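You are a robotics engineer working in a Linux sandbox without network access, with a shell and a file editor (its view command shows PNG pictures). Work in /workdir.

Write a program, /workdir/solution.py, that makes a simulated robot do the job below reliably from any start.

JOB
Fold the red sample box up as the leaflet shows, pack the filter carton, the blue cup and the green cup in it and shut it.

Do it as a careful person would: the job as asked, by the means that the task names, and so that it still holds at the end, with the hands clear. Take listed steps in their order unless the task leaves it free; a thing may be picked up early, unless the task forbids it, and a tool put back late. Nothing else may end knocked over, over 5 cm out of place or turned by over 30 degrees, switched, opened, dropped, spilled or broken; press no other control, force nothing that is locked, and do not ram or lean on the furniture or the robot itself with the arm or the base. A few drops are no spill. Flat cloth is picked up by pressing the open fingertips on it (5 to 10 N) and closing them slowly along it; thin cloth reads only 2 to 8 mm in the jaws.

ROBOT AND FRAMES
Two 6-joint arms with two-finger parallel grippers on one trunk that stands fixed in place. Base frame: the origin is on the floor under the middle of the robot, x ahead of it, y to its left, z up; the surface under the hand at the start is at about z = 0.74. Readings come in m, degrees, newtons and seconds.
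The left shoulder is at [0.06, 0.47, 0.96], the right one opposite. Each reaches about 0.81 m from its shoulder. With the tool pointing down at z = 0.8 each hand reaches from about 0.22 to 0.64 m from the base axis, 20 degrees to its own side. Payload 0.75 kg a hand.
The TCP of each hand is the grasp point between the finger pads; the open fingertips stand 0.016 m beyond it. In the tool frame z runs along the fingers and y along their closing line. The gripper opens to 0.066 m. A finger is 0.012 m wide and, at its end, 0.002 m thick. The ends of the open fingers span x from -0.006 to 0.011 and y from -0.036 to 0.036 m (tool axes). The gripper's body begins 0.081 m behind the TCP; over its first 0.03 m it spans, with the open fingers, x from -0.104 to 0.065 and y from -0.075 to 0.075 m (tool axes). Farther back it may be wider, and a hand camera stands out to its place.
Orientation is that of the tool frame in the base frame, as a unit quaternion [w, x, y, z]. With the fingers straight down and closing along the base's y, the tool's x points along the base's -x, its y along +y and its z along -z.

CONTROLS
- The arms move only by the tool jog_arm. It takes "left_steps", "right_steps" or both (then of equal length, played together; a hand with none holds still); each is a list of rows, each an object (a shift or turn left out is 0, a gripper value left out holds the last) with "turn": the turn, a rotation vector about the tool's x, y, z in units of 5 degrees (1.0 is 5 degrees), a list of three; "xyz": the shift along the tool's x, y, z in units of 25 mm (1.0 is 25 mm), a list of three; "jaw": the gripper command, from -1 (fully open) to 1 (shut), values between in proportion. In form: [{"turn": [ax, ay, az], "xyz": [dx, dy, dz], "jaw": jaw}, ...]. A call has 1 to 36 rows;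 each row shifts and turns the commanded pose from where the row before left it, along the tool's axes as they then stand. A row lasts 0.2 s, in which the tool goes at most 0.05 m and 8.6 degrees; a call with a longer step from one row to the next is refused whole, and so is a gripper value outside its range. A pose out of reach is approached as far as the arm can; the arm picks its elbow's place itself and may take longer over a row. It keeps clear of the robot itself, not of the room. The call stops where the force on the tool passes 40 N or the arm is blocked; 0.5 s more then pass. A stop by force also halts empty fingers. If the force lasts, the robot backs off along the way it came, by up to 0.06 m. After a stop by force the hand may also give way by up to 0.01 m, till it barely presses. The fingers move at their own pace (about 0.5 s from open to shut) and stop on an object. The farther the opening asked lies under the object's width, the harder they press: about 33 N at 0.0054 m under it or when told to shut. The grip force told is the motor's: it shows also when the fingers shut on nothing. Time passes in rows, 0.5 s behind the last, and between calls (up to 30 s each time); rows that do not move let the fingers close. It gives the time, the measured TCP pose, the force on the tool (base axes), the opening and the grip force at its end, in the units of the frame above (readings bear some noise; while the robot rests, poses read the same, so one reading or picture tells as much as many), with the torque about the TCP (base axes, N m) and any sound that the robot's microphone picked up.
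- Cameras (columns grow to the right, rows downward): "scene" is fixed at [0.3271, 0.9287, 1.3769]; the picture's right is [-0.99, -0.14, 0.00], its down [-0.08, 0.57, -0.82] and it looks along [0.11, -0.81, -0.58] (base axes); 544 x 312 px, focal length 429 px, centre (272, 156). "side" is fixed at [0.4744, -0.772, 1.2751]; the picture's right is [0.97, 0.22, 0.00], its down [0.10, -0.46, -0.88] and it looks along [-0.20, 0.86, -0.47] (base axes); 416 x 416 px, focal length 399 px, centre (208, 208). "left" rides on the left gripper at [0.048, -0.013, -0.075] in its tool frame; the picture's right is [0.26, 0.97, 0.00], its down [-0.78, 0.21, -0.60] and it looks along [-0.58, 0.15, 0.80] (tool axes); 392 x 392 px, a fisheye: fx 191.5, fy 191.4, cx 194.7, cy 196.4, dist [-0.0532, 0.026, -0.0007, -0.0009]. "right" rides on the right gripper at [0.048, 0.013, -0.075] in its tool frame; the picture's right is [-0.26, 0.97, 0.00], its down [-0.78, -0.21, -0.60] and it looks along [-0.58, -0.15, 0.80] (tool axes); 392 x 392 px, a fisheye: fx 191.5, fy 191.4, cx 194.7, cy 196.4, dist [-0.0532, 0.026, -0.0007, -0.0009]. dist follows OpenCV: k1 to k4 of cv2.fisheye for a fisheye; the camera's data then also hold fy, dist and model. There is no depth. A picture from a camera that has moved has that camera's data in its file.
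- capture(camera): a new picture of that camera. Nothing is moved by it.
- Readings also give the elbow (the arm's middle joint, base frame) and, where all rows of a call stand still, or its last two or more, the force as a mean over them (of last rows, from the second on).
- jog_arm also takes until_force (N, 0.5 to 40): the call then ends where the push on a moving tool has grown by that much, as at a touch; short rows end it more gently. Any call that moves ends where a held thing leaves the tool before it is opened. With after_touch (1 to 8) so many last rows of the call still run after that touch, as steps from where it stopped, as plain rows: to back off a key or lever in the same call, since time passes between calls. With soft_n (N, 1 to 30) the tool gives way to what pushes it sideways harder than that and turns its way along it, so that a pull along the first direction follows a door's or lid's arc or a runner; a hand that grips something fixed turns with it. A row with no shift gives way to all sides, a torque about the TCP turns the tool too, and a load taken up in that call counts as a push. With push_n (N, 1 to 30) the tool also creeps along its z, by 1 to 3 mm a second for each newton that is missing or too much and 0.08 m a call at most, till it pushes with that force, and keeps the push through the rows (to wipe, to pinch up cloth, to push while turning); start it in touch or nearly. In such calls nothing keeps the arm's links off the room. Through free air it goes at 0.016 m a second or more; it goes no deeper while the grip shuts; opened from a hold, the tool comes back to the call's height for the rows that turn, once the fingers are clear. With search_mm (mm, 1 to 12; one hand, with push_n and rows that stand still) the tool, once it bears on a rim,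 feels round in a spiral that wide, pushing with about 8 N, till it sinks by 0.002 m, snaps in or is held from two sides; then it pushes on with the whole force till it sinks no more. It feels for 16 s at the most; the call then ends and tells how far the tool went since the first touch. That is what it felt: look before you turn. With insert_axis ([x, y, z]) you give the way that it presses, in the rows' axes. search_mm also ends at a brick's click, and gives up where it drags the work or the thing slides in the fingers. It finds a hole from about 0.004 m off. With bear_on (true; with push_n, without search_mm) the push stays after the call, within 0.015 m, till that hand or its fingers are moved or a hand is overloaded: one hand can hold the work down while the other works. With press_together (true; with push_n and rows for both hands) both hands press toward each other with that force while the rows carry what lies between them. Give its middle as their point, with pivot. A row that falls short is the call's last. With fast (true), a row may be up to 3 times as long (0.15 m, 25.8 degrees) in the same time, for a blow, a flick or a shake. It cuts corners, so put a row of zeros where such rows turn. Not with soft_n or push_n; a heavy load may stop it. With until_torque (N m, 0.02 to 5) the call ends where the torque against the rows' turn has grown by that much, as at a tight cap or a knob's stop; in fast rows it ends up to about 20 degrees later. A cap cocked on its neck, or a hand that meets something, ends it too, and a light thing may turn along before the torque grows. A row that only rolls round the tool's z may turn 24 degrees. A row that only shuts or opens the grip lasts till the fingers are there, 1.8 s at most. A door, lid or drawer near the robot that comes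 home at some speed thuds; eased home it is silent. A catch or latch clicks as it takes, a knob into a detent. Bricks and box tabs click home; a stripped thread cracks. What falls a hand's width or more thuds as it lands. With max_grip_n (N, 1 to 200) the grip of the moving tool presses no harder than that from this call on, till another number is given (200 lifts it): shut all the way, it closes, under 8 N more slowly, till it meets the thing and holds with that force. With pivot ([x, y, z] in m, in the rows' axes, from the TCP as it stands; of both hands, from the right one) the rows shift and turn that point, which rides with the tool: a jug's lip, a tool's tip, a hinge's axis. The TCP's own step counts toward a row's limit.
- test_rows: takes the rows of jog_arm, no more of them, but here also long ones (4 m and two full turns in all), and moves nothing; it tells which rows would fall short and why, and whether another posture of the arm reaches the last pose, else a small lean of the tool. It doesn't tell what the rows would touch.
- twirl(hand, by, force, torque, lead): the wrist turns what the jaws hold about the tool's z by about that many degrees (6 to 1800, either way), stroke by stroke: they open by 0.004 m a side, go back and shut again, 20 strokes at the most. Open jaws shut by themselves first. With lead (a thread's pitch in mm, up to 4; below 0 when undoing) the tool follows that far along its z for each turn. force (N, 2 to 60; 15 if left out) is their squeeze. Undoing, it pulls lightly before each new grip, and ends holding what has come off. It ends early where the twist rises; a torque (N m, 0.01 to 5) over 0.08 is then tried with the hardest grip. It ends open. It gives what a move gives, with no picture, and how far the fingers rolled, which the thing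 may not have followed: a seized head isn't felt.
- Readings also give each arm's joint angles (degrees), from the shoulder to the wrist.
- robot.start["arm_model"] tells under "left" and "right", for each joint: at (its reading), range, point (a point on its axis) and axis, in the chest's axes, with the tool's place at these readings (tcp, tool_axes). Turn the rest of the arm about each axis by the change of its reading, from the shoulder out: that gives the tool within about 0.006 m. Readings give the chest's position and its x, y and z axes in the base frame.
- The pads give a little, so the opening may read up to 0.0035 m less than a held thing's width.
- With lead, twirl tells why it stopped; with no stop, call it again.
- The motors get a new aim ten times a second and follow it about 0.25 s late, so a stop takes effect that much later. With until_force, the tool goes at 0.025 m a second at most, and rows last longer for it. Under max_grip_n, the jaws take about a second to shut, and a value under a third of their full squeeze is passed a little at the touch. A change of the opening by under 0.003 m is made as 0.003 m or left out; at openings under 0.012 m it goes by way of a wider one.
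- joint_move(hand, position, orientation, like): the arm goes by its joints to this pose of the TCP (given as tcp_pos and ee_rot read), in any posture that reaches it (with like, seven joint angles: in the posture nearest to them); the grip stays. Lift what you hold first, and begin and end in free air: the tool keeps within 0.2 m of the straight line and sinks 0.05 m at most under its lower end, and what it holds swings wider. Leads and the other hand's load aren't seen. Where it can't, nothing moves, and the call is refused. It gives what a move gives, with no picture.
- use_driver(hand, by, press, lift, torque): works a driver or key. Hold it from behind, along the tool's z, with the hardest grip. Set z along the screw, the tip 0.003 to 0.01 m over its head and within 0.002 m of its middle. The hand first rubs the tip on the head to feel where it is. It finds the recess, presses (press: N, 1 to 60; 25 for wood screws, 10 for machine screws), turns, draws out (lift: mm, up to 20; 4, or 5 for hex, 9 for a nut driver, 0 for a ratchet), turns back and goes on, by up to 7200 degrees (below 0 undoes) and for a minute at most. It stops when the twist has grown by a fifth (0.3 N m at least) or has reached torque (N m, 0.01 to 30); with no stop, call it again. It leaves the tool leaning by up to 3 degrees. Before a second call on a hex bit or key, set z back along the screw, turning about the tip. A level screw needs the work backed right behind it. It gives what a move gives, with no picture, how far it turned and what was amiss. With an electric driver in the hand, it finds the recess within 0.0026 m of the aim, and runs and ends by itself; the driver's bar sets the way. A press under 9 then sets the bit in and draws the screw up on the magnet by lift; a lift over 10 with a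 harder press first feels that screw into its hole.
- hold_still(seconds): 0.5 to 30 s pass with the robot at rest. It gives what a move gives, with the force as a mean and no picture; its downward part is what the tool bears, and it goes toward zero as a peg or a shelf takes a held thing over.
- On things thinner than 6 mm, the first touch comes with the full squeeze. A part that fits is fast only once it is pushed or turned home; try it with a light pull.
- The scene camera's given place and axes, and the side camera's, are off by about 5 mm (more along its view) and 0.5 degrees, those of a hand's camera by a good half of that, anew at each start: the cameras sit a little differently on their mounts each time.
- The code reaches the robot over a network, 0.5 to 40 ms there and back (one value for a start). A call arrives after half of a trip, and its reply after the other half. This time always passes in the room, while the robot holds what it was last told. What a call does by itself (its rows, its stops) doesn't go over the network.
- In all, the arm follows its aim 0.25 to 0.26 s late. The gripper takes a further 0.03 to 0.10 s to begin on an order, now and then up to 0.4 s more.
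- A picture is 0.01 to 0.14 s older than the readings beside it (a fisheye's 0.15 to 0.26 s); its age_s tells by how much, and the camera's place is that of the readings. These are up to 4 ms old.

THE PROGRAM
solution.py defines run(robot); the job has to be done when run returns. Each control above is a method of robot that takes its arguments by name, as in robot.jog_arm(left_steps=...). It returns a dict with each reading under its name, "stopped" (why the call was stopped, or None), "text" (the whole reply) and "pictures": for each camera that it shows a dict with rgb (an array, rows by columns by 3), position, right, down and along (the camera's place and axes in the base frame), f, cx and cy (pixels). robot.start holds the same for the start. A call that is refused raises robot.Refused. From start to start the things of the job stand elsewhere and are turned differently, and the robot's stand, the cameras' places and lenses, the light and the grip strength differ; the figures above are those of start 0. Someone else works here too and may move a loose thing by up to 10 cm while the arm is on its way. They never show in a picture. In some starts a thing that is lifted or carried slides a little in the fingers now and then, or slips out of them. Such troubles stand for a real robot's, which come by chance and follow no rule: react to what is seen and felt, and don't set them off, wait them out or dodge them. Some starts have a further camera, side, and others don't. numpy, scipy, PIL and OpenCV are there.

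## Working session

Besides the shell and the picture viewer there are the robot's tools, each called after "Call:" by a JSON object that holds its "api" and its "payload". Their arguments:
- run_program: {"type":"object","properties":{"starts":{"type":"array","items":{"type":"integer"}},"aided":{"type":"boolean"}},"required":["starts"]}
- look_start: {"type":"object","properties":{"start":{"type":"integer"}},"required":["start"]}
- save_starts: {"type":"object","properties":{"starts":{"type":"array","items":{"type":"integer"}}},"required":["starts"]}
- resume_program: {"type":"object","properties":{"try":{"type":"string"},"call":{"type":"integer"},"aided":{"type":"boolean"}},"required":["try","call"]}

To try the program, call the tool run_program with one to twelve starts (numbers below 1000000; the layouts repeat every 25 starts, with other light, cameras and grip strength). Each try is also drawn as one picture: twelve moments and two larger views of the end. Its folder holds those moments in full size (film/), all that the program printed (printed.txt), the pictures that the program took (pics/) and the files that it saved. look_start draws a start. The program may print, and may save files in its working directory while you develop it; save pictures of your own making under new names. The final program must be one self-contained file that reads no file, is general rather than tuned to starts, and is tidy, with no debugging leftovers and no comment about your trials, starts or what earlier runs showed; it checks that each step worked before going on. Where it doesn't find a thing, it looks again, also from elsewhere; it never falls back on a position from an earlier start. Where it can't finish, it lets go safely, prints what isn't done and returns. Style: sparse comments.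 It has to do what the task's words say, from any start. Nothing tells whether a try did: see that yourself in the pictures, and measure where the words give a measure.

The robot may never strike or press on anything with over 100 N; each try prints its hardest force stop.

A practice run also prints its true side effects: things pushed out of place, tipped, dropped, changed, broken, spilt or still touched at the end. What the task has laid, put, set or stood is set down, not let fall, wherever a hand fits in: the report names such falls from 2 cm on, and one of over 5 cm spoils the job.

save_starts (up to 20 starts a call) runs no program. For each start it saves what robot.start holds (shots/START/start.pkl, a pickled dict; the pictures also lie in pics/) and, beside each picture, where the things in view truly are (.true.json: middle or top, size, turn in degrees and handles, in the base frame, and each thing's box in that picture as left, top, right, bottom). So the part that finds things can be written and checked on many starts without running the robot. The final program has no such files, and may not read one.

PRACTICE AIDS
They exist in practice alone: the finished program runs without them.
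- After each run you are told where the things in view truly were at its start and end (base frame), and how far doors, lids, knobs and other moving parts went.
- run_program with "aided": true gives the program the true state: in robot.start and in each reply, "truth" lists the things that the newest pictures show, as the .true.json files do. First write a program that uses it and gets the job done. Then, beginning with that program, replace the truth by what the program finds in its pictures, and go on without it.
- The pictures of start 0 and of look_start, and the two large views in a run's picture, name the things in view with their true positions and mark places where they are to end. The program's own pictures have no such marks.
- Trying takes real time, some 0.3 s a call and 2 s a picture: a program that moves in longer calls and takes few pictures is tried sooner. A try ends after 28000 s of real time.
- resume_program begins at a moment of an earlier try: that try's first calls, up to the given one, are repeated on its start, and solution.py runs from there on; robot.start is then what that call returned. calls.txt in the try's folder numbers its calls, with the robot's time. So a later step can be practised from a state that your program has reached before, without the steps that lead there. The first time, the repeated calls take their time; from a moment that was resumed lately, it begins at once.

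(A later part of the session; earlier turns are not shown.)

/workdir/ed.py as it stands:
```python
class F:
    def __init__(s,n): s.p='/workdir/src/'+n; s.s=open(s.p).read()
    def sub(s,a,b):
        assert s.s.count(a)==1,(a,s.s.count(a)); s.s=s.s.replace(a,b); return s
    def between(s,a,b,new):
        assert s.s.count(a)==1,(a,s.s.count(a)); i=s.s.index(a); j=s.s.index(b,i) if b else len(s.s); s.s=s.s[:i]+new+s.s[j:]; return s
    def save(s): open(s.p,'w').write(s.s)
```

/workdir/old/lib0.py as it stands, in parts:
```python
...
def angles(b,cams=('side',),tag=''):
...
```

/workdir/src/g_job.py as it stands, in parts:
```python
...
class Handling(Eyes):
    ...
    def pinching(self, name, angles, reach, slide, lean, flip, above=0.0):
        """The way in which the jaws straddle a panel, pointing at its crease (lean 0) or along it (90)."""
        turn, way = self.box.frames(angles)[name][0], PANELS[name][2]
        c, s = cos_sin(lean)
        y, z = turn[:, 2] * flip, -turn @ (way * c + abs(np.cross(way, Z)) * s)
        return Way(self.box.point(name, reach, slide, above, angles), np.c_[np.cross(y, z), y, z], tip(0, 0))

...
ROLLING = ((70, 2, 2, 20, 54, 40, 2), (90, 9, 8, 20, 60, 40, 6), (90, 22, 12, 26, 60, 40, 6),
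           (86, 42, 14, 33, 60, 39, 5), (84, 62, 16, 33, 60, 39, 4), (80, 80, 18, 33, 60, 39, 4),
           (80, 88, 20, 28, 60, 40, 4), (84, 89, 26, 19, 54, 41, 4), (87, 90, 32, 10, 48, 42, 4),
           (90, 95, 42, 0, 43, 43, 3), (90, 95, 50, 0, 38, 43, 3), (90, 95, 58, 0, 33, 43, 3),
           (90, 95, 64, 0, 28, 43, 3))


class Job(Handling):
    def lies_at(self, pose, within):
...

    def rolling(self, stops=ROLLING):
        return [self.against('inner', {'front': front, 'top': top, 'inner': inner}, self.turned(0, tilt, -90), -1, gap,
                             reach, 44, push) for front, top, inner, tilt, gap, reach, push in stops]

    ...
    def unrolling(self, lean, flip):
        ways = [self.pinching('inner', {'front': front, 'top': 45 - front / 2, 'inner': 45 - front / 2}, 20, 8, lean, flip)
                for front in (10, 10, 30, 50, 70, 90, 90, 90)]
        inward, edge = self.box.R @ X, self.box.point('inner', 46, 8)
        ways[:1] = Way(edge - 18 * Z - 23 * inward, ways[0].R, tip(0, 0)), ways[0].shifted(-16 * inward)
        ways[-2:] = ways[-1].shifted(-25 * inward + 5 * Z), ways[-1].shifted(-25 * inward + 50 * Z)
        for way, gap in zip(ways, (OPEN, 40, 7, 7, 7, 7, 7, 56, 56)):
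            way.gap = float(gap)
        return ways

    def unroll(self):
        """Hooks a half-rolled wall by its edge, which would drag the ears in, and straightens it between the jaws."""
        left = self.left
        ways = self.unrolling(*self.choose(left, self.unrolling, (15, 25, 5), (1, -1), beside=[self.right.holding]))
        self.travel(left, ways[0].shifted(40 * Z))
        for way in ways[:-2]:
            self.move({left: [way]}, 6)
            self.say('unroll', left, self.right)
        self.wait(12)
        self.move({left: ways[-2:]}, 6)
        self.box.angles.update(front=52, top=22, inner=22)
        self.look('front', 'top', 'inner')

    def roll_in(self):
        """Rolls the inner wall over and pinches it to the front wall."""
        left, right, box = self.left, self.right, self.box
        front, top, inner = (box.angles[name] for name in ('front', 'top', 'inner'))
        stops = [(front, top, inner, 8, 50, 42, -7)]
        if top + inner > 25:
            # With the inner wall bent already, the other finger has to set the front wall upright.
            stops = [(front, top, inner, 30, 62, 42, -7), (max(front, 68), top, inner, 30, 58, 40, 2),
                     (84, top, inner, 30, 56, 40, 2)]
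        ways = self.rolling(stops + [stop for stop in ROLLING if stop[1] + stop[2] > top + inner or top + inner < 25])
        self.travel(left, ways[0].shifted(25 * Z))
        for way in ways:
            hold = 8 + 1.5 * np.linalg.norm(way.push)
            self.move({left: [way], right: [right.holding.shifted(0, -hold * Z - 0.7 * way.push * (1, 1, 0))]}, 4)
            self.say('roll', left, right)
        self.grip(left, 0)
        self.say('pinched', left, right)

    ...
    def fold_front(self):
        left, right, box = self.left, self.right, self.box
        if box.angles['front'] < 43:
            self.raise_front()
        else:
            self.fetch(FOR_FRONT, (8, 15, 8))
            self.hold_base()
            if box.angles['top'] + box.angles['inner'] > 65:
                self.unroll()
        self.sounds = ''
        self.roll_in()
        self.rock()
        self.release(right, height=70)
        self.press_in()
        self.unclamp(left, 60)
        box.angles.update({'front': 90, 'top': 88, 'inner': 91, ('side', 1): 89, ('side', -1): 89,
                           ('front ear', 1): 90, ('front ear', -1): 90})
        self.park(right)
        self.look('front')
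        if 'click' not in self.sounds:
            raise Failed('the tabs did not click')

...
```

```bash
cd /workdir; cat src/c_arm.py src/z_dev.py; cat go
```

```text
# ---------------------------------------------------------------- the arms

OPEN = 66.0
DEAD_BAND = vec(0.12, 0.8, 0.43, 0.2, 0.22, 0.15)
SAG = vec(0, 1.0, 0.5, 0, 0, 0)
CLOSE_ENOUGH = vec(0.07, 0.08, 0.1, 0.3, 0.17, 0.5)
GIVE = vec(0.7, 0.2, 0.2, 0.3, 0.05, 0.3)  # degrees for each N m
BLOCKS = np.array([((-22, -78, -95), (22, 78, -70)), ((40, -28, -95), (65, 28, -70)),
                   ((-120, -21, -135), (-35, 21, -90)), ((-35, -35, -230), (35, 35, -95))])
FINGER = np.array([(-68, -27, 7, 30, 28), (-28, -16, 4, 20, 22), (16.2, 0, 0, 10, 2)])  # z, least x and y, most x and y
FINGER_EDGES = (([(-1.2, 33.3, 11.7), (-15.9, 37, -30.3)], (-1, -1, 0)),
                ([(1.9, 33, 14.7), (6.9, 33, 14.7)], (0, -1, 1)),
                ([(9.6, 37, 11.7), (15, 46.3, -13.3)], (1, 0, 0.5)))


def tip(finger=0, gap=OPEN):
    """The end of the finger on the tool's +y or -y side, or (0) the middle between them."""
    return vec(4.5, finger * (gap / 2 + 1), 16.2)


@functools.lru_cache(None)
def finger_points(finger, gap, spacing):
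    """Points on the four edges of a finger, in the tool frame."""
    rings = [[(x, finger * (gap / 2 + y), z) for x in (x0, x1) for y in (y0, y1)] for z, x0, y0, x1, y1 in FINGER[::-1]]
    return np.vstack([rings[0]] + [along(edge, spacing)[0] for edge in zip(*rings)])


@functools.lru_cache(None)
def hull(gap):
    """Points on the outside of the gripper, in the tool frame."""
    points = [*finger_points(1, gap, 10), *finger_points(-1, gap, 10)]
    for low, high in BLOCKS:
        axes = [np.linspace(a, b, 2 + (b - a) // 30) for a, b in zip(low, high)]
        points += list(np.stack(np.meshgrid(*axes), -1).reshape(-1, 3))
    return np.array(points)


def tool_distance(points, gap):
    """How far points, given in the tool frame, lie outside the gripper."""
    x, y, z = points.T
    x0, y0, x1, y1 = (np.interp(z, FINGER[:, 0], limits) for limits in FINGER[:, 1:].T)
    finger = block_distance(np.c_[x, abs(y) - gap / 2, z], np.c_[x0, y0, 0 * z - 68], np.c_[x1, y1, 0 * z + 16.2])
    return np.min([finger, *(block_distance(points, *block) for block in BLOCKS)], axis=0)


class Way:
    """A pose to pass: the tool's point `at` lies at p. push is a force to exert there, gap the jaws' opening."""

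    def __init__(self, p, R, at=(0, 0, 0), push=(0, 0, 0), gap=None):
        self.at, self.R, self.push, self.gap = vec(*at), R, vec(*push), gap
        self.tcp = p - R @ self.at

    @property
    def point(self):
        return self.tcp + self.R @ self.at

    def shifted(self, shift, push=(0, 0, 0)):
        return Way(self.point + shift, self.R, self.at, push, self.gap)

    def swung(self, hinge, turn):
        return Way(hinge + rot(turn) @ (self.point - hinge), rot(turn) @ self.R, self.at, self.push, self.gap)


class Arm:
    def __init__(self, name, reply):
        self.name, self.side = name, SIGN[name]
        self.offsets = np.zeros(18)  # of the joints, the shoulder's place and turn, the camera's place and turn
        self.gap, self.middle, self.holding, self.carrying = OPEN, SAG.copy(), None, False
        self.read(reply)
        p, R = forward(self.side, self.q)
        camera = Camera(reply['pictures'][name])
        self.mount = vec(48.1, -12.8 * self.side, -74.9), R.T @ camera.R
        self.restart()

    def read(self, reply):
        turn = Rotation.from_quat(np.roll(reply[self.name + '_ee_rot'], -1)).as_matrix()
        self.q = inverse(self.side, np.array(reply[self.name + '_tcp_pos']) * 1000, turn)
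        self.readings, self.force = reply[self.name + '_joint angles'], np.array(reply[self.name + '_force'])
        self.width = reply[self.name + '_gripper_width'] * 1000

    def restart(self):
        self.sent, self.aim = self.q - self.middle, self.q
        self.heading, self.run, self.push, self.at = np.zeros(6), np.zeros(6), np.zeros(3), np.zeros(3)

    def pose(self, q=None, offsets=None):
        """Where the TCP truly is at these joint readings."""
        o = self.offsets if offsets is None else offsets
        p, R = forward(self.side, (self.q if q is None else q) + o[:6])
        lean, pivot = rot(o[9:12]), shoulder(self.side)
        return lean @ (p - pivot) + pivot + o[6:9], lean @ R

    def joints(self, p, R):
        o = self.offsets
        lean, pivot = rot(o[9:12]), shoulder(self.side)
        return inverse(self.side, (p - pivot - o[6:9]) @ lean + pivot, lean.T @ R) - o[:6]

    def camera_pose(self, q=None, offsets=None):
        o = self.offsets if offsets is None else offsets
        p, R = self.pose(q, o)
        return p + R @ (self.mount[0] + o[12:15]), R @ rot(o[15:]) @ self.mount[1]

    def where(self, at):
        p, R = self.pose()
        return p + R @ at

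    def body(self, q):
        p, R = self.pose(q)
        return p + hull(self.gap) @ R.T

    def row(self, q, gap, push=np.zeros(3), at=np.zeros(3)):
        """The next row toward joint readings q, led by what friction, sag and the push will take off it."""
        step, self.aim, self.gap, self.push, self.at = q - self.aim, q, gap, push, at
        self.heading = np.clip(self.heading + step / 0.08, -1, 1)
        self.run = np.where(self.run * step >= 0, self.run + step, step)
        torque = np.degrees(jacobian(self.side, q, at)[:3].T @ push) / 1000
        p0, R0 = forward(self.side, self.sent)
        self.sent = q + DEAD_BAND * self.heading - self.middle + GIVE * torque
        p, R = forward(self.side, self.sent)
        return {'xyz': (R0.T @ (p - p0) / 25).tolist(), 'turn': (rotvec(R0.T @ R) / 5).tolist(),
                'jaw': float(1 - 2 * self.gap / OPEN)}

    def learn(self):
        """After a move through free air: where the joints come to rest beside their aim."""
        rest = np.clip(self.q - self.sent + DEAD_BAND * self.heading, SAG - 1, SAG + 1)
        self.middle += 0.3 * (rest - self.middle) * (abs(self.run) > 0.5)

    def correct(self):
        """Leads the joints on that rest beside their aim, and lets friction hold the others."""
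        miss = self.q - self.aim
        off = abs(miss) > CLOSE_ENOUGH
        self.middle = np.clip(self.middle + miss * off * 0.35, SAG - 1, SAG + 1)
        self.heading = -np.sign(miss) * off

    def fit_fingers(self, cameras):
        """The camera's shift on its mount, from where the open fingers stand in its pictures."""
        light = np.percentile([c.rgb.max(2) for c in cameras], 75, axis=0).astype(np.float32)
        dark = -np.log(cv2.GaussianBlur(light, (0, 0), 0.7) + 10)
        camera = copy.copy(cameras[0])
        camera.p, camera.R = self.mount
        points, ways, out = [], [], []
        for flip in (vec(1, 1, 1), vec(1, -1, 1)):
            for (a, b), side in FINGER_EDGES:
                points += list(np.linspace(a, b, 8) * flip)
                ways += [unit(np.subtract(b, a)) * flip] * 8
                out += [side * flip] * 8
        points, ways, out = np.array(points), np.array(ways), np.array(out)
        shifts = np.stack(np.meshgrid(*[np.arange(-9, 9.1, 1.5)] * 3), -1).reshape(-1, 1, 3)
        pixels, n = camera.project(points - shifts), normals(camera, points, ways, out)[1]
        contrast = np.clip(sample(dark, pixels - 2 * n) - sample(dark, pixels + 2 * n), 0, 0.5)
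        move = np.r_[shifts[contrast.sum(1).argmax(), 0], 0, 0, 0]
        for reach in (4, 3, 2):
            pixels, n = normals(camera, points, ways, out, move)
            edge, drop = find_drops(dark, pixels, n, reach)
            move, firmness = robust_step(lambda m: ((camera.project(points, m) - edge) * n).sum(1)[drop > 0.15],
                                         move, reach / 4, vec(3, 3, 3, 0.3, 0.3, 0.3))
        return move, firmness


def apart(a, b):
    """The room between two grippers, each given as TCP, axes and opening."""
    room = np.inf
    for (p, R, gap), (other, turn, opening) in ((a, b), (b, a)):
        points = (other + hull(opening) @ turn.T - p) @ R
        jaws = [((-w, -gap / 2 - d, low), (w, gap / 2 + d, high))
                for w, d, low, high in ((28, 28, -70, -20), (17, 17, -20, 16))]
        room = min(room, *(block_distance(points, *np.array(block)).min() for block in [*BLOCKS, *jaws]))
    return room - 6


def slack(q):
    """How many degrees the joints are inside their comfortable range."""
    return min(q[2] - 32, 150 - q[2], 130 - abs(q[3]), q[4] - 14, 118 - q[4], 168 - abs(q[5]), 64 - q[1])


def weights(firmness, slack):
    """Turns an error into standard deviations, given how firmly it was measured and the model's own slack."""
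    return np.linalg.cholesky(np.linalg.inv(np.linalg.inv(firmness + 1e-6 * np.eye(6)) + np.diag(slack ** 2))).T


OFFSET_SIZES = 2 * vec(0.7, 0.5, 0.5, 3, 3, 3, 3, 3, 2, 0.25, 0.25, 0.01, 3, 3, 3, 0.3, 0.3, 0.3)


def fit_arms(arms, views, fingers, pose):
    """Fits the arms' offsets and the blank's pose to views: (arm, readings, camera in the box frame, weights)."""
    def residual(x):
        offsets, box = dict(zip(arms, x[:36].reshape(2, 18))), Box(*pose + x[36:])
        out = [W @ (offsets[arm][12:] - move) for arm, (move, W) in fingers.items()]
        for arm, q, (p, R), W in views:
            cp, cR = arm.camera_pose(q, offsets[arm])
            out.append(W @ np.r_[cp - box.world(p), rotvec(cR @ (box.R @ R).T)])
        return np.concatenate(out)
    x = np.r_[arms[0].offsets, arms[1].offsets, 0, 0, 0]
    for scale in (20, 6, 2):
        x, _ = robust_step(residual, x, scale, np.r_[OFFSET_SIZES, OFFSET_SIZES, 50, 50, 50], 2)
    arms[0].offsets, arms[1].offsets = x[:36].reshape(2, 18)
    return pose + x[36:], np.linalg.norm(residual(x)[12:].reshape(-1, 6), axis=1)


# ================================================================ development harness
import pickle, base64, zlib, time, io, traceback
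LOG = open('log.txt', 'w'); REC = []; TRUTH = {}; JOB = []; FAULTS = {}
def log(*a):
    f = lambda x: np.round(x, 1).tolist() if isinstance(x, (np.ndarray, float, np.floating)) else x
    print(*[f(x) for x in a], file=LOG, flush=True)
SHORT = {'front wall': 'front', 'wall top': 'top', 'inner wall': 'inner', 'back wall': 'back', 'lid': 'lid', 'lid flap': 'flap'}
for _n, _s in SIGN.items():
    SHORT.update({_n + ' side': ('side', _s), _n + ' front ear': ('front ear', _s), _n + ' back ear': ('back ear', _s), _n + ' lid wing': ('wing', _s)})
def wrap(a): return (a + 180) % 360 - 180
def abbr(k): return k if isinstance(k, str) else ''.join(w[0] for w in k[0].split()) + 'LR'[k[1] < 0]
class Proxy:
    def __init__(s, r, n=0, names=None): s.r, s.n, s.start, s.Refused = r, n, r.start, r.Refused; s.note(r.start); s.start_names = names or list(r.start['pictures'])
    def note(s, rep):
        s.t = rep.get('time_s', getattr(s, 't', 0))
        for t in rep.get('truth') or []: TRUTH[t['name']] = dict(t, n=s.n)
    def __getattr__(s, k):
        def f(**a):
            if k == 'joint_move': log('align', a['hand'], [f.name for f in traceback.extract_stack()][-5:-2], *([JOB[0].__dict__[a['hand']].q - JOB[0].__dict__[a['hand']].aim] if JOB else []))
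            s.n += 1; rep = getattr(s.r, k)(**a); s.note(rep); s.last = rep
            if rep.get('stopped'): log('STOP', rep['stopped'][:150])
            if rep.get('heard'): log('HEARD', rep['heard'])
            if 'out of reach' in rep.get('text', ''): log('SHORT', s.n, [f.name for f in traceback.extract_stack()][-5:-2], re.findall(r'(\w+) hand out of reach.*\((row.*)', rep['text']), len(a.get('left_steps') or a.get('right_steps') or []))
            return rep
        return f
def true_angles(): return {SHORT[n[15:]]: t['now'] for n, t in TRUTH.items() if n[15:] in SHORT and 'now' in t}
def true_pose():
    b = TRUTH['red sample box']; return vec(b['centre'][0] * 1000, b['centre'][1] * 1000, wrap(b['yaw'] + 90))
def freeze(o):
    class P(pickle.Pickler):
        def persistent_id(s, x):
            if isinstance(x, Proxy): return 'robot'
            if isinstance(x, type) and globals().get(x.__name__) is x and x.__module__ == Proxy.__module__: return 'class ' + x.__name__
    f = io.BytesIO(); P(f).dump(o); return base64.b64encode(zlib.compress(f.getvalue())).decode()
def thaw(txt, robot):
    class U(pickle.Unpickler):
        def persistent_load(s, k): return robot if k == 'robot' else globals()[k[6:]]
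    return U(io.BytesIO(zlib.decompress(base64.b64decode(txt)))).load()
class Dev(Job):
    gauge = np.zeros(3); tag = ''; in_hand = None
    holder = property(lambda s: s.__dict__.get('_h', s.left), lambda s, v: s.__dict__.__setitem__('_h', v))
    def say(s, tag, *arms):
        a = true_angles(); o = []
        for arm in arms:
            at = arm.at; p, R = arm.pose(arm.aim); o += [arm.name[0], 'aim', s.box.local(p + R @ at), 'err', (arm.where(at) - p - R @ at) @ s.box.R, 'F', (arm.force @ s.box.R).round(), 'w', round(arm.width, 1)]
        d = true_pose() + s.gauge - s.box.pose if TRUTH else np.zeros(3); b = TRUTH.get('red sample box', {})
        ch = {k: v for k, v in a.items() if abs(v - s.__dict__.setdefault('said', {}).get(k, 0)) > 0.6}; s.said.update(ch)
        log(f'[{s.robot.t:.0f}]', tag, *o, ' '.join(f'{abbr(k)}={v:.0f}' for k, v in ch.items()), *(['box', d.round()] if abs(d).max() > 1.5 else []), *(['tilt', b.get('tilt'), b['centre'][2]] if b.get('tilt') else []))
        for key in FAULTS:
            if key in (tag, f'{s.step}{tag}'):
                FAULTS[key] -= 1
                if FAULTS[key] == 0: raise Failed('INJECTED ' + key)
    record = True; step = 0
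    def errors(s):
        if not TRUTH: return []
        e = s.box.pose - true_pose() - s.gauge; e[:2] = e[:2] @ s.box.R[:2, :2]; a = true_angles(); o = ['err', e]
        o += [f'{abbr(k)}={v:.0f}({a[k]:.0f})' for k, v in s.box.angles.items() if k in a and (abs(v - a[k]) > 6 or k in s.unsure)]
        for n, i in s.items.items():
            d = None if i.pose is None else i.pose[:2] - vec(*TRUTH[n]['centre'][:2]) * 1000 - s.gauge[:2] if n in TRUTH else np.zeros(2)
            if d is None or abs(d).max() > 7: o += [n[:5], d, i.error]
        return o
    def look(s, *a, **k):
        s.unsure = a; s.tag = [f.name for f in traceback.extract_stack() if f.name not in ('look', 'check')][-1]
        try: d = super().look(*a, **k)
        except Failed: log(f'[{s.robot.t:.0f}] LOST', s.tag, *s.errors()); raise
        log(f'[{s.robot.t:.0f}] look', s.tag, f'd={d:.0f}', *(s.errors() or [s.box.pose, *[f'{abbr(k)}={s.box.angles[k]:.0f}' for k in a]])); return d
    def work(s, first=0, last=99, marks=True):
        items = s.items; s.items = {n: Item(n) for n in SIZES}
        for n, i in s.items.items(): i.pose = items[n].pose if n in items and items[n].pose is not None else np.zeros(3)
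        steps = list(s.steps()); s.items = items
        for i, (what, *step) in enumerate(steps):
            if first <= i <= last:
                if marks: s.mark(str(i))
                s.step = i; log('STEP', i, what); s.ensure(*step); s.say('done')
        s.mark(str(last + 1))
    def picture(s, name):
        camera = super().picture(name)
        if s.record: REC.append(dict(q=[a.q for a in s.arms], cam=name, tag=s.tag, camera=dict(camera.__dict__), truth=dict(TRUTH), angles=true_angles(), pose=true_pose() + s.gauge if TRUTH else None, belief=(s.box.pose.copy(), dict(s.box.angles)), gaps=[a.width for a in s.arms], unsure=s.__dict__.get('unsure'), offsets=[a.offsets for a in s.arms], gauge=s.gauge, time=s.robot.t, items={n: i.pose for n, i in s.items.items()}))
        return camera
    def inspect(s, creases):
        super().inspect(creases); s.__dict__['retries'] = s.__dict__.get('retries', 0) + (s.step == 10)
        if s.step == 10 and s.retries == 1: s.mark('10')
    def snap(s, tag): s.tag = tag; s.pictures()
    def survey(s):
        s.tag = 'survey'; s.unsure = ()
        if DROP_SIDE(s.robot.start): s.fixed.pop('side', None); s.lens.pop('side', None); log('NO SIDE')
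        super().survey()
        if TRUTH: s.gauge = s.box.pose - true_pose(); log('gauge', s.gauge, *s.errors())
    def mark(s, name):
        log('MARK', name, s.robot.n)
        for c in s.lens.values(): c.rgb = np.zeros_like(c.rgb)
        open(f'state_{name}.txt', 'w').write(repr((s.robot.n, freeze((s.__dict__, TRUTH)), s.robot.start_names)))
def DROP_SIDE(start): return int(start['pictures']['scene']['rgb'].sum()) % 2
def run(robot):
    t0 = time.time(); job = None
    global STATE, STAGE
    if STATE:
        STATE, STAGE = STATE[min(STATE, key=lambda t: abs(t - robot.start['time_s']))]
        robot = Proxy(robot, STATE[0], STATE[2]); job = Test.__new__(Test); d, T = thaw(STATE[1], robot); job.__dict__.update(d); T.update(TRUTH); TRUTH.update(T)
    else: job = Test(Proxy(robot))
    JOB.append(job)
    try: job.test(STAGE)
    except Exception: log(*[l.strip()[:160] for l in traceback.format_exc().split('\n') if 'File' in l and 'line' in l or 'Error' in l or 'Failed' in l or 'Refused' in l][1:]); job.snap('error')
    finally:
        pickle.dump(REC, open('rec.pkl', 'wb')); log('END', job.robot.n, job.robot.t, 'real', round(time.time() - t0))
#!/bin/bash
# [X='python'] ./go last [run:mark ...]
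cd /workdir; l=$1; shift; python3 mk.py x8.py "$@"; echo "LAST=$l" >> solution.py; echo "$X" >> solution.py
```

```bash
cd /workdir; python3 - <<'E'
from ed import F
f=F('g_job.py')
f.sub("self.unrolling, (15, 25, 5), (1, -1), beside","self.unrolling, (25, 35, 15), (-1, 1), beside")
f.sub("""        ways = [self.pinching('inner', {'front': front, 'top': 45 - front / 2, 'inner': 45 - front / 2}, 20, 8, lean, flip)
                for front in (10, 10, 30, 50, 70, 90, 90, 90)]
""","""        ways = [self.pinching('inner', {'front': 90 - 2 * bend, 'top': bend, 'inner': bend}, 20, 8, lean, flip)
                for bend in (40, 40, 30, 20, 10, 0, 0, 0)]
""")
f.save()
E
./go 10 107_start130:10 107_start146:10 107_start142:10 107_start126:10; cat T; N=12 ./T runs/107_start130; cat x8.py
```

```text
107_start130 594 594 966.6 s capture
107_start146 563 563 907.4 s capture
107_start142 562 562 863.8 s capture
107_start126 566 566 868.5 s capture
#!/bin/bash
# ./T run_dir [from_line_regex] : compact front-wall log after the first trouble
./S $1 10 | awk -v all=${ALL:-0} 'all||f{print} /TROUBLE/{f=1}' | grep -vE '^(choice|MARK)|parked|look (slide|clamp|press)|clamped' | sed -E 's/^\[[0-9]+\] //; s/ r err \[[^]]*\] F (\[[^]]*\]) w [0-9.]+/ r\1/; s/ box \[[^]]*\]//; s/ +/ /g; s/ err / /' | cut -c1-130 | head -${N:-45}
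class Test(Dev):
    def test(s, stage):
        if stage is None: s.survey()
        s.work(int(stage or 0), LAST)awk: fatal: cannot open file `runs/runs/107_start130/log.txt' for reading: No such file or directory
```

Call:
{"api": "resume_program", "payload": {"try": "107_start130", "call": 594, "aided": true}}

```text
start 130: the program ran to its end; ended at 1366 s after 202 calls; force stops 1, the hardest at 40 N; side effects: none; picture: runs/110_start130/film.png
truly, at the start (base frame, m): red sample box middle [0.314, -0.082, 0.741], turned -93.0 degrees; filter carton middle [0.392, 0.245, 0.755], turned -46.0 degrees; red sample box inside top [0.316, -0.082, 0.743], turned -93.0 degrees; blue cup middle [0.278, -0.294, 0.756], turned 40.0 degrees; green cup middle [0.506, -0.28, 0.754], turned 159.0 degrees; red sample box left side middle [0.32, 0.034, 0.741], turned to 0.0 degrees (shut 90.0, open 0.0); red sample box left front ear middle [0.231, 0.039, 0.741], turned to -0.0 degrees (shut 90.0, open 0.0); red sample box right back ear middle [0.396, -0.202, 0.741], turned to 0.0 degrees (shut 90.0, open 0.0); red sample box left back ear middle [0.408, 0.029, 0.741], turned to 0.0 degrees (shut 90.0, open 0.0); red sample box front wall middle [0.226, -0.077, 0.741], turned to -0.0 degrees (shut 90.0, open 0.0); red sample box right side middle [0.308, -0.198, 0.741], turned to 0.0 degrees (shut 90.0, open 0.0); red sample box wall top middle [0.198, -0.076, 0.741], turned to -0.0 degrees (shut 90.0, open 0.0); red sample box inner wall middle [0.17, -0.074, 0.741], turned to -0.0 degrees (shut 90.0, open 0.0); red sample box right lid wing middle [0.484, -0.196, 0.741], turned to 0.0 degrees (shut 90.0, open 0.0); red sample box back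 wall middle [0.403, -0.086, 0.741], turned to -0.0 degrees (shut 90.0, open 0.0); red sample box right front ear middle [0.218, -0.193, 0.741], turned to -0.0 degrees (shut 90.0, open 0.0)
truly, at the end (base frame, m): red sample box middle [0.373, -0.1, 0.742], turned -121.0 degrees; filter carton middle [0.34, 0.297, 0.755], turned 0.0 degrees; red sample box inside top [0.375, -0.101, 0.743], turned -121.0 degrees; blue cup middle [0.318, -0.492, 0.756], turned 0.0 degrees; green cup middle [0.404, -0.515, 0.754], turned 139.0 degrees; red sample box wall top middle [0.321, -0.069, 0.791], turned to 89.2 degrees (shut 90.0, open 0.0); red sample box left front ear middle [0.353, -0.015, 0.766], turned to 89.6 degrees (shut 90.0, open 0.0); red sample box inner wall middle [0.324, -0.071, 0.766], turned to 90.0 degrees (shut 90.0, open 0.0); red sample box front wall middle [0.318, -0.067, 0.766], turned to 89.4 degrees (shut 90.0, open 0.0); red sample box left side middle [0.421, -0.021, 0.766], turned to 89.2 degrees (shut 90.0, open 0.0); red sample box right front ear middle [0.289, -0.123, 0.766], turned to 89.6 degrees (shut 90.0, open 0.0); red sample box left back ear middle [0.461, -0.077, 0.766], turned to 84.6 degrees (shut 90.0, open 0.0); red sample box right side middle [0.326, -0.179, 0.766], turned to 89.2 degrees (shut 90.0, open 0.0); red sample box right back ear middle [0.394, -0.188, 0.766], turned to 85.3 degrees (shut 90.0, open 0.0); red sample box back wall middle [0.45, -0.146, 0.742], turned to -0.1 degrees (shut 90.0, open 0.0); red sample box lid middle [0.521, -0.189, 0.742], turned to -0.0 degrees (shut 90.0, open 0.0)
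truly, parts that move: red sample box left side turns from 90 (shut) to 0 (open) degrees: 0 at the start, 0 to 142.7 on the way, 89.2 at the end; red sample box left front ear turns from 90 (shut) to 0 (open) degrees: -0 at the start, -18.2 to 146 on the way, 89.6 at the end; red sample box right back ear turns from 90 (shut) to 0 (open) degrees: 0 at the start, -21.3 to 145.2 on the way, 85.3 at the end; red sample box left back ear turns from 90 (shut) to 0 (open) degrees: 0 at the start, -18.2 to 144.4 on the way, 84.6 at the end; red sample box front wall turns from 90 (shut) to 0 (open) degrees: -0 at the start, -0 to 92 on the way, 89.4 at the end; red sample box right side turns from 90 (shut) to 0 (open) degrees: 0 at the start, 0 to 143.8 on the way, 89.2 at the end; red sample box wall top turns from 90 (shut) to 0 (open) degrees: -0 at the start, -0.1 to 97.4 on the way, 89.2 at the end; red sample box inner wall turns from 90 (shut) to 0 (open) degrees: -0 at the start, -4.6 to 110.3 on the way, 90 at the end
```

```bash
cd /workdir; cat S; ALL=1 N=90 ./T 110_start130
```

```text
#!/bin/bash
# ./S run_dir step [regex] : the log of one step
awk -v s=$2 '/^STEP /{f=($2==s)} f' runs/$1/log.txt | grep -v '^align' | grep -E "${3:-.}" | sed -E 's/ aim \[[^]]*\]//g; s/\.0([],])/\1/g; s/np.float64//g; s/, /,/g' | cut -c1-${W:-170}
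STEP 10 lock the front wall
unroll l [-0.6,-0.4,-1.4] F [-2,1,4] w 65.7 r[-2,-10,24] sR=86 feR=87
unroll l [2.9,1,0.1] F [14,-5,-8] w 39.4 r[-2,-9,24] inner=43 top=36 front=19
unroll l [0.9,1.4,0.1] F [-13,5,3] w 7.4 r[-2,-8,22] inner=43 front=20
unroll l [0.7,1.2,-1.6] F [0,-0,-9] w 7.7 r[-2,-8,23] inner=38 top=33 front=30
unroll l [-1.6,0.3,-0.5] F [-10,4,3] w 6.5 r[-2,-8,24] inner=26 top=36 front=40
unroll l [-2.6,0.2,-0.5] F [-18,8,4] w 8.1 r[-1,-8,23] inner=17 top=35 front=56
unroll l [-0.7,0.4,2.8] F [-19,8,6] w 8.7 r[-1,-7,23] feR=88 inner=-3 front=77 feL=88
look unroll d=4 [0.3,-1.2,0.3] front=47(46) top=28(53) inner=46(22)
roll l [-2.2,-1.9,0.7] F [2,-2,5] w 61.7 r[-1,-6,14] feR=87 inner=22 top=53 front=46 feL=87
roll l [-2.3,0.4,-1.5] F [-11,9,2] w 58.6 r[-1,-4,17] inner=28 top=58 front=57
roll l [-2.7,-1.1,-2.5] F [-13,8,2] w 55.8 r[-1,-4,16] inner=33 top=63 front=66
roll l [-3,0.7,-5.9] F [1,-3,5] w 58.9 r[3,0,19] inner=26 top=55 front=58
roll l [-3.6,2.1,-5.7] F [4,-2,5] w 58.9 r[2,1,18] front=46
roll l [-4.4,1.3,-7] F [-11,8,3] w 58.9 r[-2,-4,15] 
roll l [-6.7,-1.7,-8.4] F [-14,10,2] w 53.3 r[-4,-8,18] front=54
roll l [-8.8,-3.5,-8.4] F [-16,9,2] w 48.4 r[-0,-1,17] front=62
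roll l [-8.7,-5.4,-5.5] F [-21,12,3] w 43.7 r[-2,-5,18] front=68
roll l [-6.9,-5.9,-2.5] F [9,-7,2] w 38.1 r[-2,-4,17] inner=25 top=52 front=72
roll l [-9,-6.3,-7] F [22,-14,-6] w 34.4 r[-1,-1,16] inner=19 top=45 front=68 sL=85
roll l [-8.6,-6.3,-4.5] F [12,-7,-5] w 28.5 r[-1,-1,17] front=70
pinched l [-5.7,-7,6] F [14,-8,6] w 6.8 r[-1,-1,16] sR=85 feR=89 inner=8 top=16 front=83 feL=88
rock l [-0.4,-6.2,7.6] F [18,-12,1] w 8.1 r[-1,-1,16] feR=88 inner=7 front=77 feL=87 sL=84
rock l [-0.1,-6.4,8.6] F [-11,4,10] w 6.2 r[-1,-2,14] feR=89 inner=5 front=86 feL=89
rock l [0.5,-6.4,8.1] F [15,-11,0] w 7.4 r[-1,-1,15] feR=88 inner=2 front=80 feL=88
rock l [0.7,-6.5,9.3] F [-16,7,10] w 5.3 r[-1,-2,14] feR=89 inner=-1 front=89 feL=89
pressed l [3,-5,9.4] F [-5,1,8] w 5.0 r[-5,1,13] inner=-4 top=17
eased l [4,-3.2,11.3] F [-18,11,1] w 14.6 r[-1,-1,3] beR=86 feR=88 inner=10 top=28 front=75 beL=85 feL=87 sL=83
rock l [5.8,-1.4,9.9] F [15,-8,-1] w 6.8 r[-2,0,2] feR=89 inner=-4 top=15 front=88 back=-2 lid=-1 feL=89 tilt 7 0
rock l [6,-0.2,10.2] F [-15,9,9] w 5.9 r[-1,0,2] inner=-0 top=13 front=89 back=0 lid=-0
rock l [6.9,0.8,10] F [20,-11,0] w 6.5 r[-4,-0,3] inner=-3 back=-2 lid=-1 tilt 8 0.8
rock l [8,1.5,10.4] F [-14,7,9] w 5.9 r[-1,-1,2] inner=0 top=13 back=-0 lid=0
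pressed l [8,1.5,10.4] F [-14,7,9] w 5.9 r[-1,-1,2] 
SHORT 667 ['fold_front','press_in','grip'] [('left',"row 1: the arm can't take that pose from this posture; short by 0.0 m and 3.0
TROUBLE a hand does not reach
backed l [-9.9,0.5,-19.9] F [-1,-1,-7] w 25.1 feR=86 inner=19 top=34 front=54 feL=78 sL=77
backed r[-1,0,-8] front=51
look inspect d=45 [-0.2,-0.7,0.3] front=49(51) top=53(35) inner=4(20) sL=84(77) feL=89(78)
look inspect d=1 [0.6,0.4,0.2] front=50(51) top=35(35) inner=22(20) sL=84(77) feL=89(78)
roll l [0.3,-1.5,2.1] F [2,-2,5] w 61.7 r[0,-2,17] sR=86
roll l [0.7,1.7,-0.8] F [-12,9,3] w 58.6 r[0,-4,20] inner=28 top=43 front=60 feL=81
roll l [0,1.1,-2.5] F [-11,10,3] w 55.5 r[1,-2,18] inner=33 top=48 front=69 feL=83
roll l [7.7,1.5,18.8] F [-10,7,24] w 59.8 r[-1,-7,21] feR=89 inner=26 top=39 front=84 feL=90
roll l [13.2,1.5,31.9] F [-16,12,33] w 59.2 r[-2,-5,19] feR=96 top=37 front=91 feL=100
STOP stopped in row 2 (left hand): the force on the tool passed its limit at 40 N (the readings are from after the stop); the comm
JOLT left 38.2
TROUBLE stopped in row 2 (left hand): the force on the tool passed its limit at 40 N (the readings are from after the stop); the c
backed l [-1.5,2,-4.8] F [12,-9,-6] w 66.0 sR=85 feR=87 inner=25 front=52 feL=87 sL=78
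backed r[4,11,-7] front=51
look inspect d=5 [0.7,0.6,-0.3] front=48(51) top=28(37) inner=39(25) sL=84(78)
look inspect d=1 [0.7,-0.3,-0.3] front=52(51) top=19(37) inner=42(25) sL=84(78)
roll l [0.2,-0.7,1.9] F [2,-2,4] w 62.0 r[-2,-6,16] 
roll l [-0.7,0.6,-0.5] F [-12,8,3] w 58.9 r[-1,-5,21] inner=28 top=43 front=60
roll l [-1,0.1,-1.3] F [-14,8,2] w 55.8 r[2,0,19] inner=32 top=47 front=72
roll l [0.7,0.7,0.9] F [3,-2,7] w 59.5 r[1,-2,21] feR=87 inner=42 top=50 front=74 feL=92
roll l [3.9,1,7.2] F [-3,4,12] w 60.5 r[-0,-2,21] inner=58 top=39 front=78 feL=95 sL=79
roll l [2.1,1,1.1] F [-8,7,6] w 59.5 r[-2,-4,21] sR=87 feR=88 inner=60 top=55 front=75 feL=92 sL=88
roll l [-0.3,0.3,-1] F [-12,8,7] w 53.6 r[-1,-3,21] sR=90 feR=89 inner=66 top=59 front=78 feL=89 sL=90
roll l [-1.5,0.1,-2.4] F [-14,8,5] w 48.4 r[-3,-7,22] inner=71 top=60 front=83
roll l [-0.7,-1.1,-2] F [-18,12,4] w 42.8 r[-4,-8,19] top=72 front=86
roll l [-2.1,-1.1,-3.8] F [26,-15,-4] w 38.1 r[-5,-8,18] sR=89 inner=74 top=79 front=88 sL=89
roll l [-0.7,-0.9,-2.2] F [25,-12,-3] w 32.9 r[-5,-7,19] inner=76 top=81
roll l [0.6,-0.9,-0.5] F [24,-12,-3] w 28.2 r[-4,-5,17] inner=79 front=88
pinched l [-3.8,-1.2,-1.6] F [-10,6,0] w 8.1 r[-0,0,19] sR=88 inner=109 top=71 front=90 sL=88
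rock l [1.3,-0.8,-0.4] F [24,-14,-3] w 9.3 r[-1,-0,17] inner=110 top=70
rock l [-1.4,-1.2,-0] F [-24,12,4] w 8.4 r[-2,-0,16] feR=90 inner=103 top=78 feL=90
rock l [-0.3,-1.1,-1] F [24,-13,-5] w 9.3 r[-2,0,17] inner=105 top=75
HEARD click,click
rock l [-1.6,-1.5,-0.6] F [-23,12,4] w 8.4 r[-3,-0,17] inner=101 top=79
pressed l [-0,-0.8,-0.5] F [-14,8,1] w 8.4 r[0,-1,29] 
eased l [-0.5,-1,-0.3] F [-21,11,3] w 14.3 r[1,1,26] inner=96 top=83
look fold_front d=5 [0.8,0.7,-0.3] front=89(89)
done sR=89 inner=90 top=89 sL=89
END 796 1365.7 real 265
```

```bash
cd /workdir; python3 - <<'E'
from ed import F
f=F('g_job.py')
f.sub("""           (90, 95, 64, 0, 28, 43, 3))
""","""           (90, 95, 64, 0, 28, 43, 3))
# the same for a wall that is bent already, where the other finger has to set the front wall upright
RESUMING = ((90, 30, 30, 48, 56, 40, 3), (90, 50, 35, 35, 54, 40, 3), (90, 70, 35, 22, 50, 41, 4), *ROLLING[8:])
""")
f.sub("""        stops = [(front, top, inner, 8, 50, 42, -7)]
        if top + inner > 25:
            # With the inner wall bent already, the other finger has to set the front wall upright.
            stops = [(front, top, inner, 30, 62, 42, -7), (max(front, 68), top, inner, 30, 58, 40, 2),
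                     (84, top, inner, 30, 56, 40, 2)]
        ways = self.rolling(stops + [stop for stop in ROLLING if stop[1] + stop[2] > top + inner or top + inner < 25])
""","""        stops = [(front, top, inner, 8, 50, 42, -7), *ROLLING]
        if top + inner > 25:
            stops = [(front, top, inner, 25, 62, 40, -7), (max(front, 68), top, inner, 38, 62, 39, 0),
                     *(stop for stop in RESUMING if stop[1] + stop[2] > top + inner)]
        ways = self.rolling(stops)
""")
f.sub("box.angles['top'] + box.angles['inner'] > 65:","box.angles['top'] + box.angles['inner'] > 85:")
f.sub("    def rolling(self, stops=ROLLING):","    def rolling(self, stops):")
f.save()
E
grep -n "rolling(" src/*.py; ./go 10 107_start130:10 107_start146:10 107_start142:10 107_start126:10 107_start134:10 107_start138:10; for s in 126 130 134 138 142 146; do ./S 107_start$s 10 'look inspect' | sed -n 2p; done
```

```text
src/g_job.py:288:    def rolling(self, stops):
src/g_job.py:324:    def unrolling(self, lean, flip):
src/g_job.py:337:        ways = self.unrolling(*self.choose(left, self.unrolling, (25, 35, 15), (-1, 1), beside=[self.right.holding]))
src/g_job.py:355:        ways = self.rolling(stops)
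107_start130 594 594 966.6 s capture
107_start146 563 563 907.4 s capture
107_start142 562 562 863.8 s capture
107_start126 566 566 868.5 s capture
107_start134 519 519 846.7 s capture
107_start138 560 560 866.5 s capture
[868] look inspect d=1 err [0,1.1,-0.1] front=55(51) top=14(56) inner=80(41)
[967] look inspect d=1 err [-0.3,0.1,0.1] front=53(52) top=27(52) inner=87(63)
[847] look inspect d=0 err [0.3,-0,0.2] front=52(51) top=35(56) inner=57(36)
[866] look inspect d=1 err [-0.2,0.5,0.7] front=52(51) top=52(56) inner=43(39)
[864] look inspect d=2 err [-0.5,-1.2,-0.1] front=52(50) top=40(55) inner=62(47)
[907] look inspect d=0 err [1.2,-0.5,0.1] front=52(52) top=35(52) inner=78(62)
```

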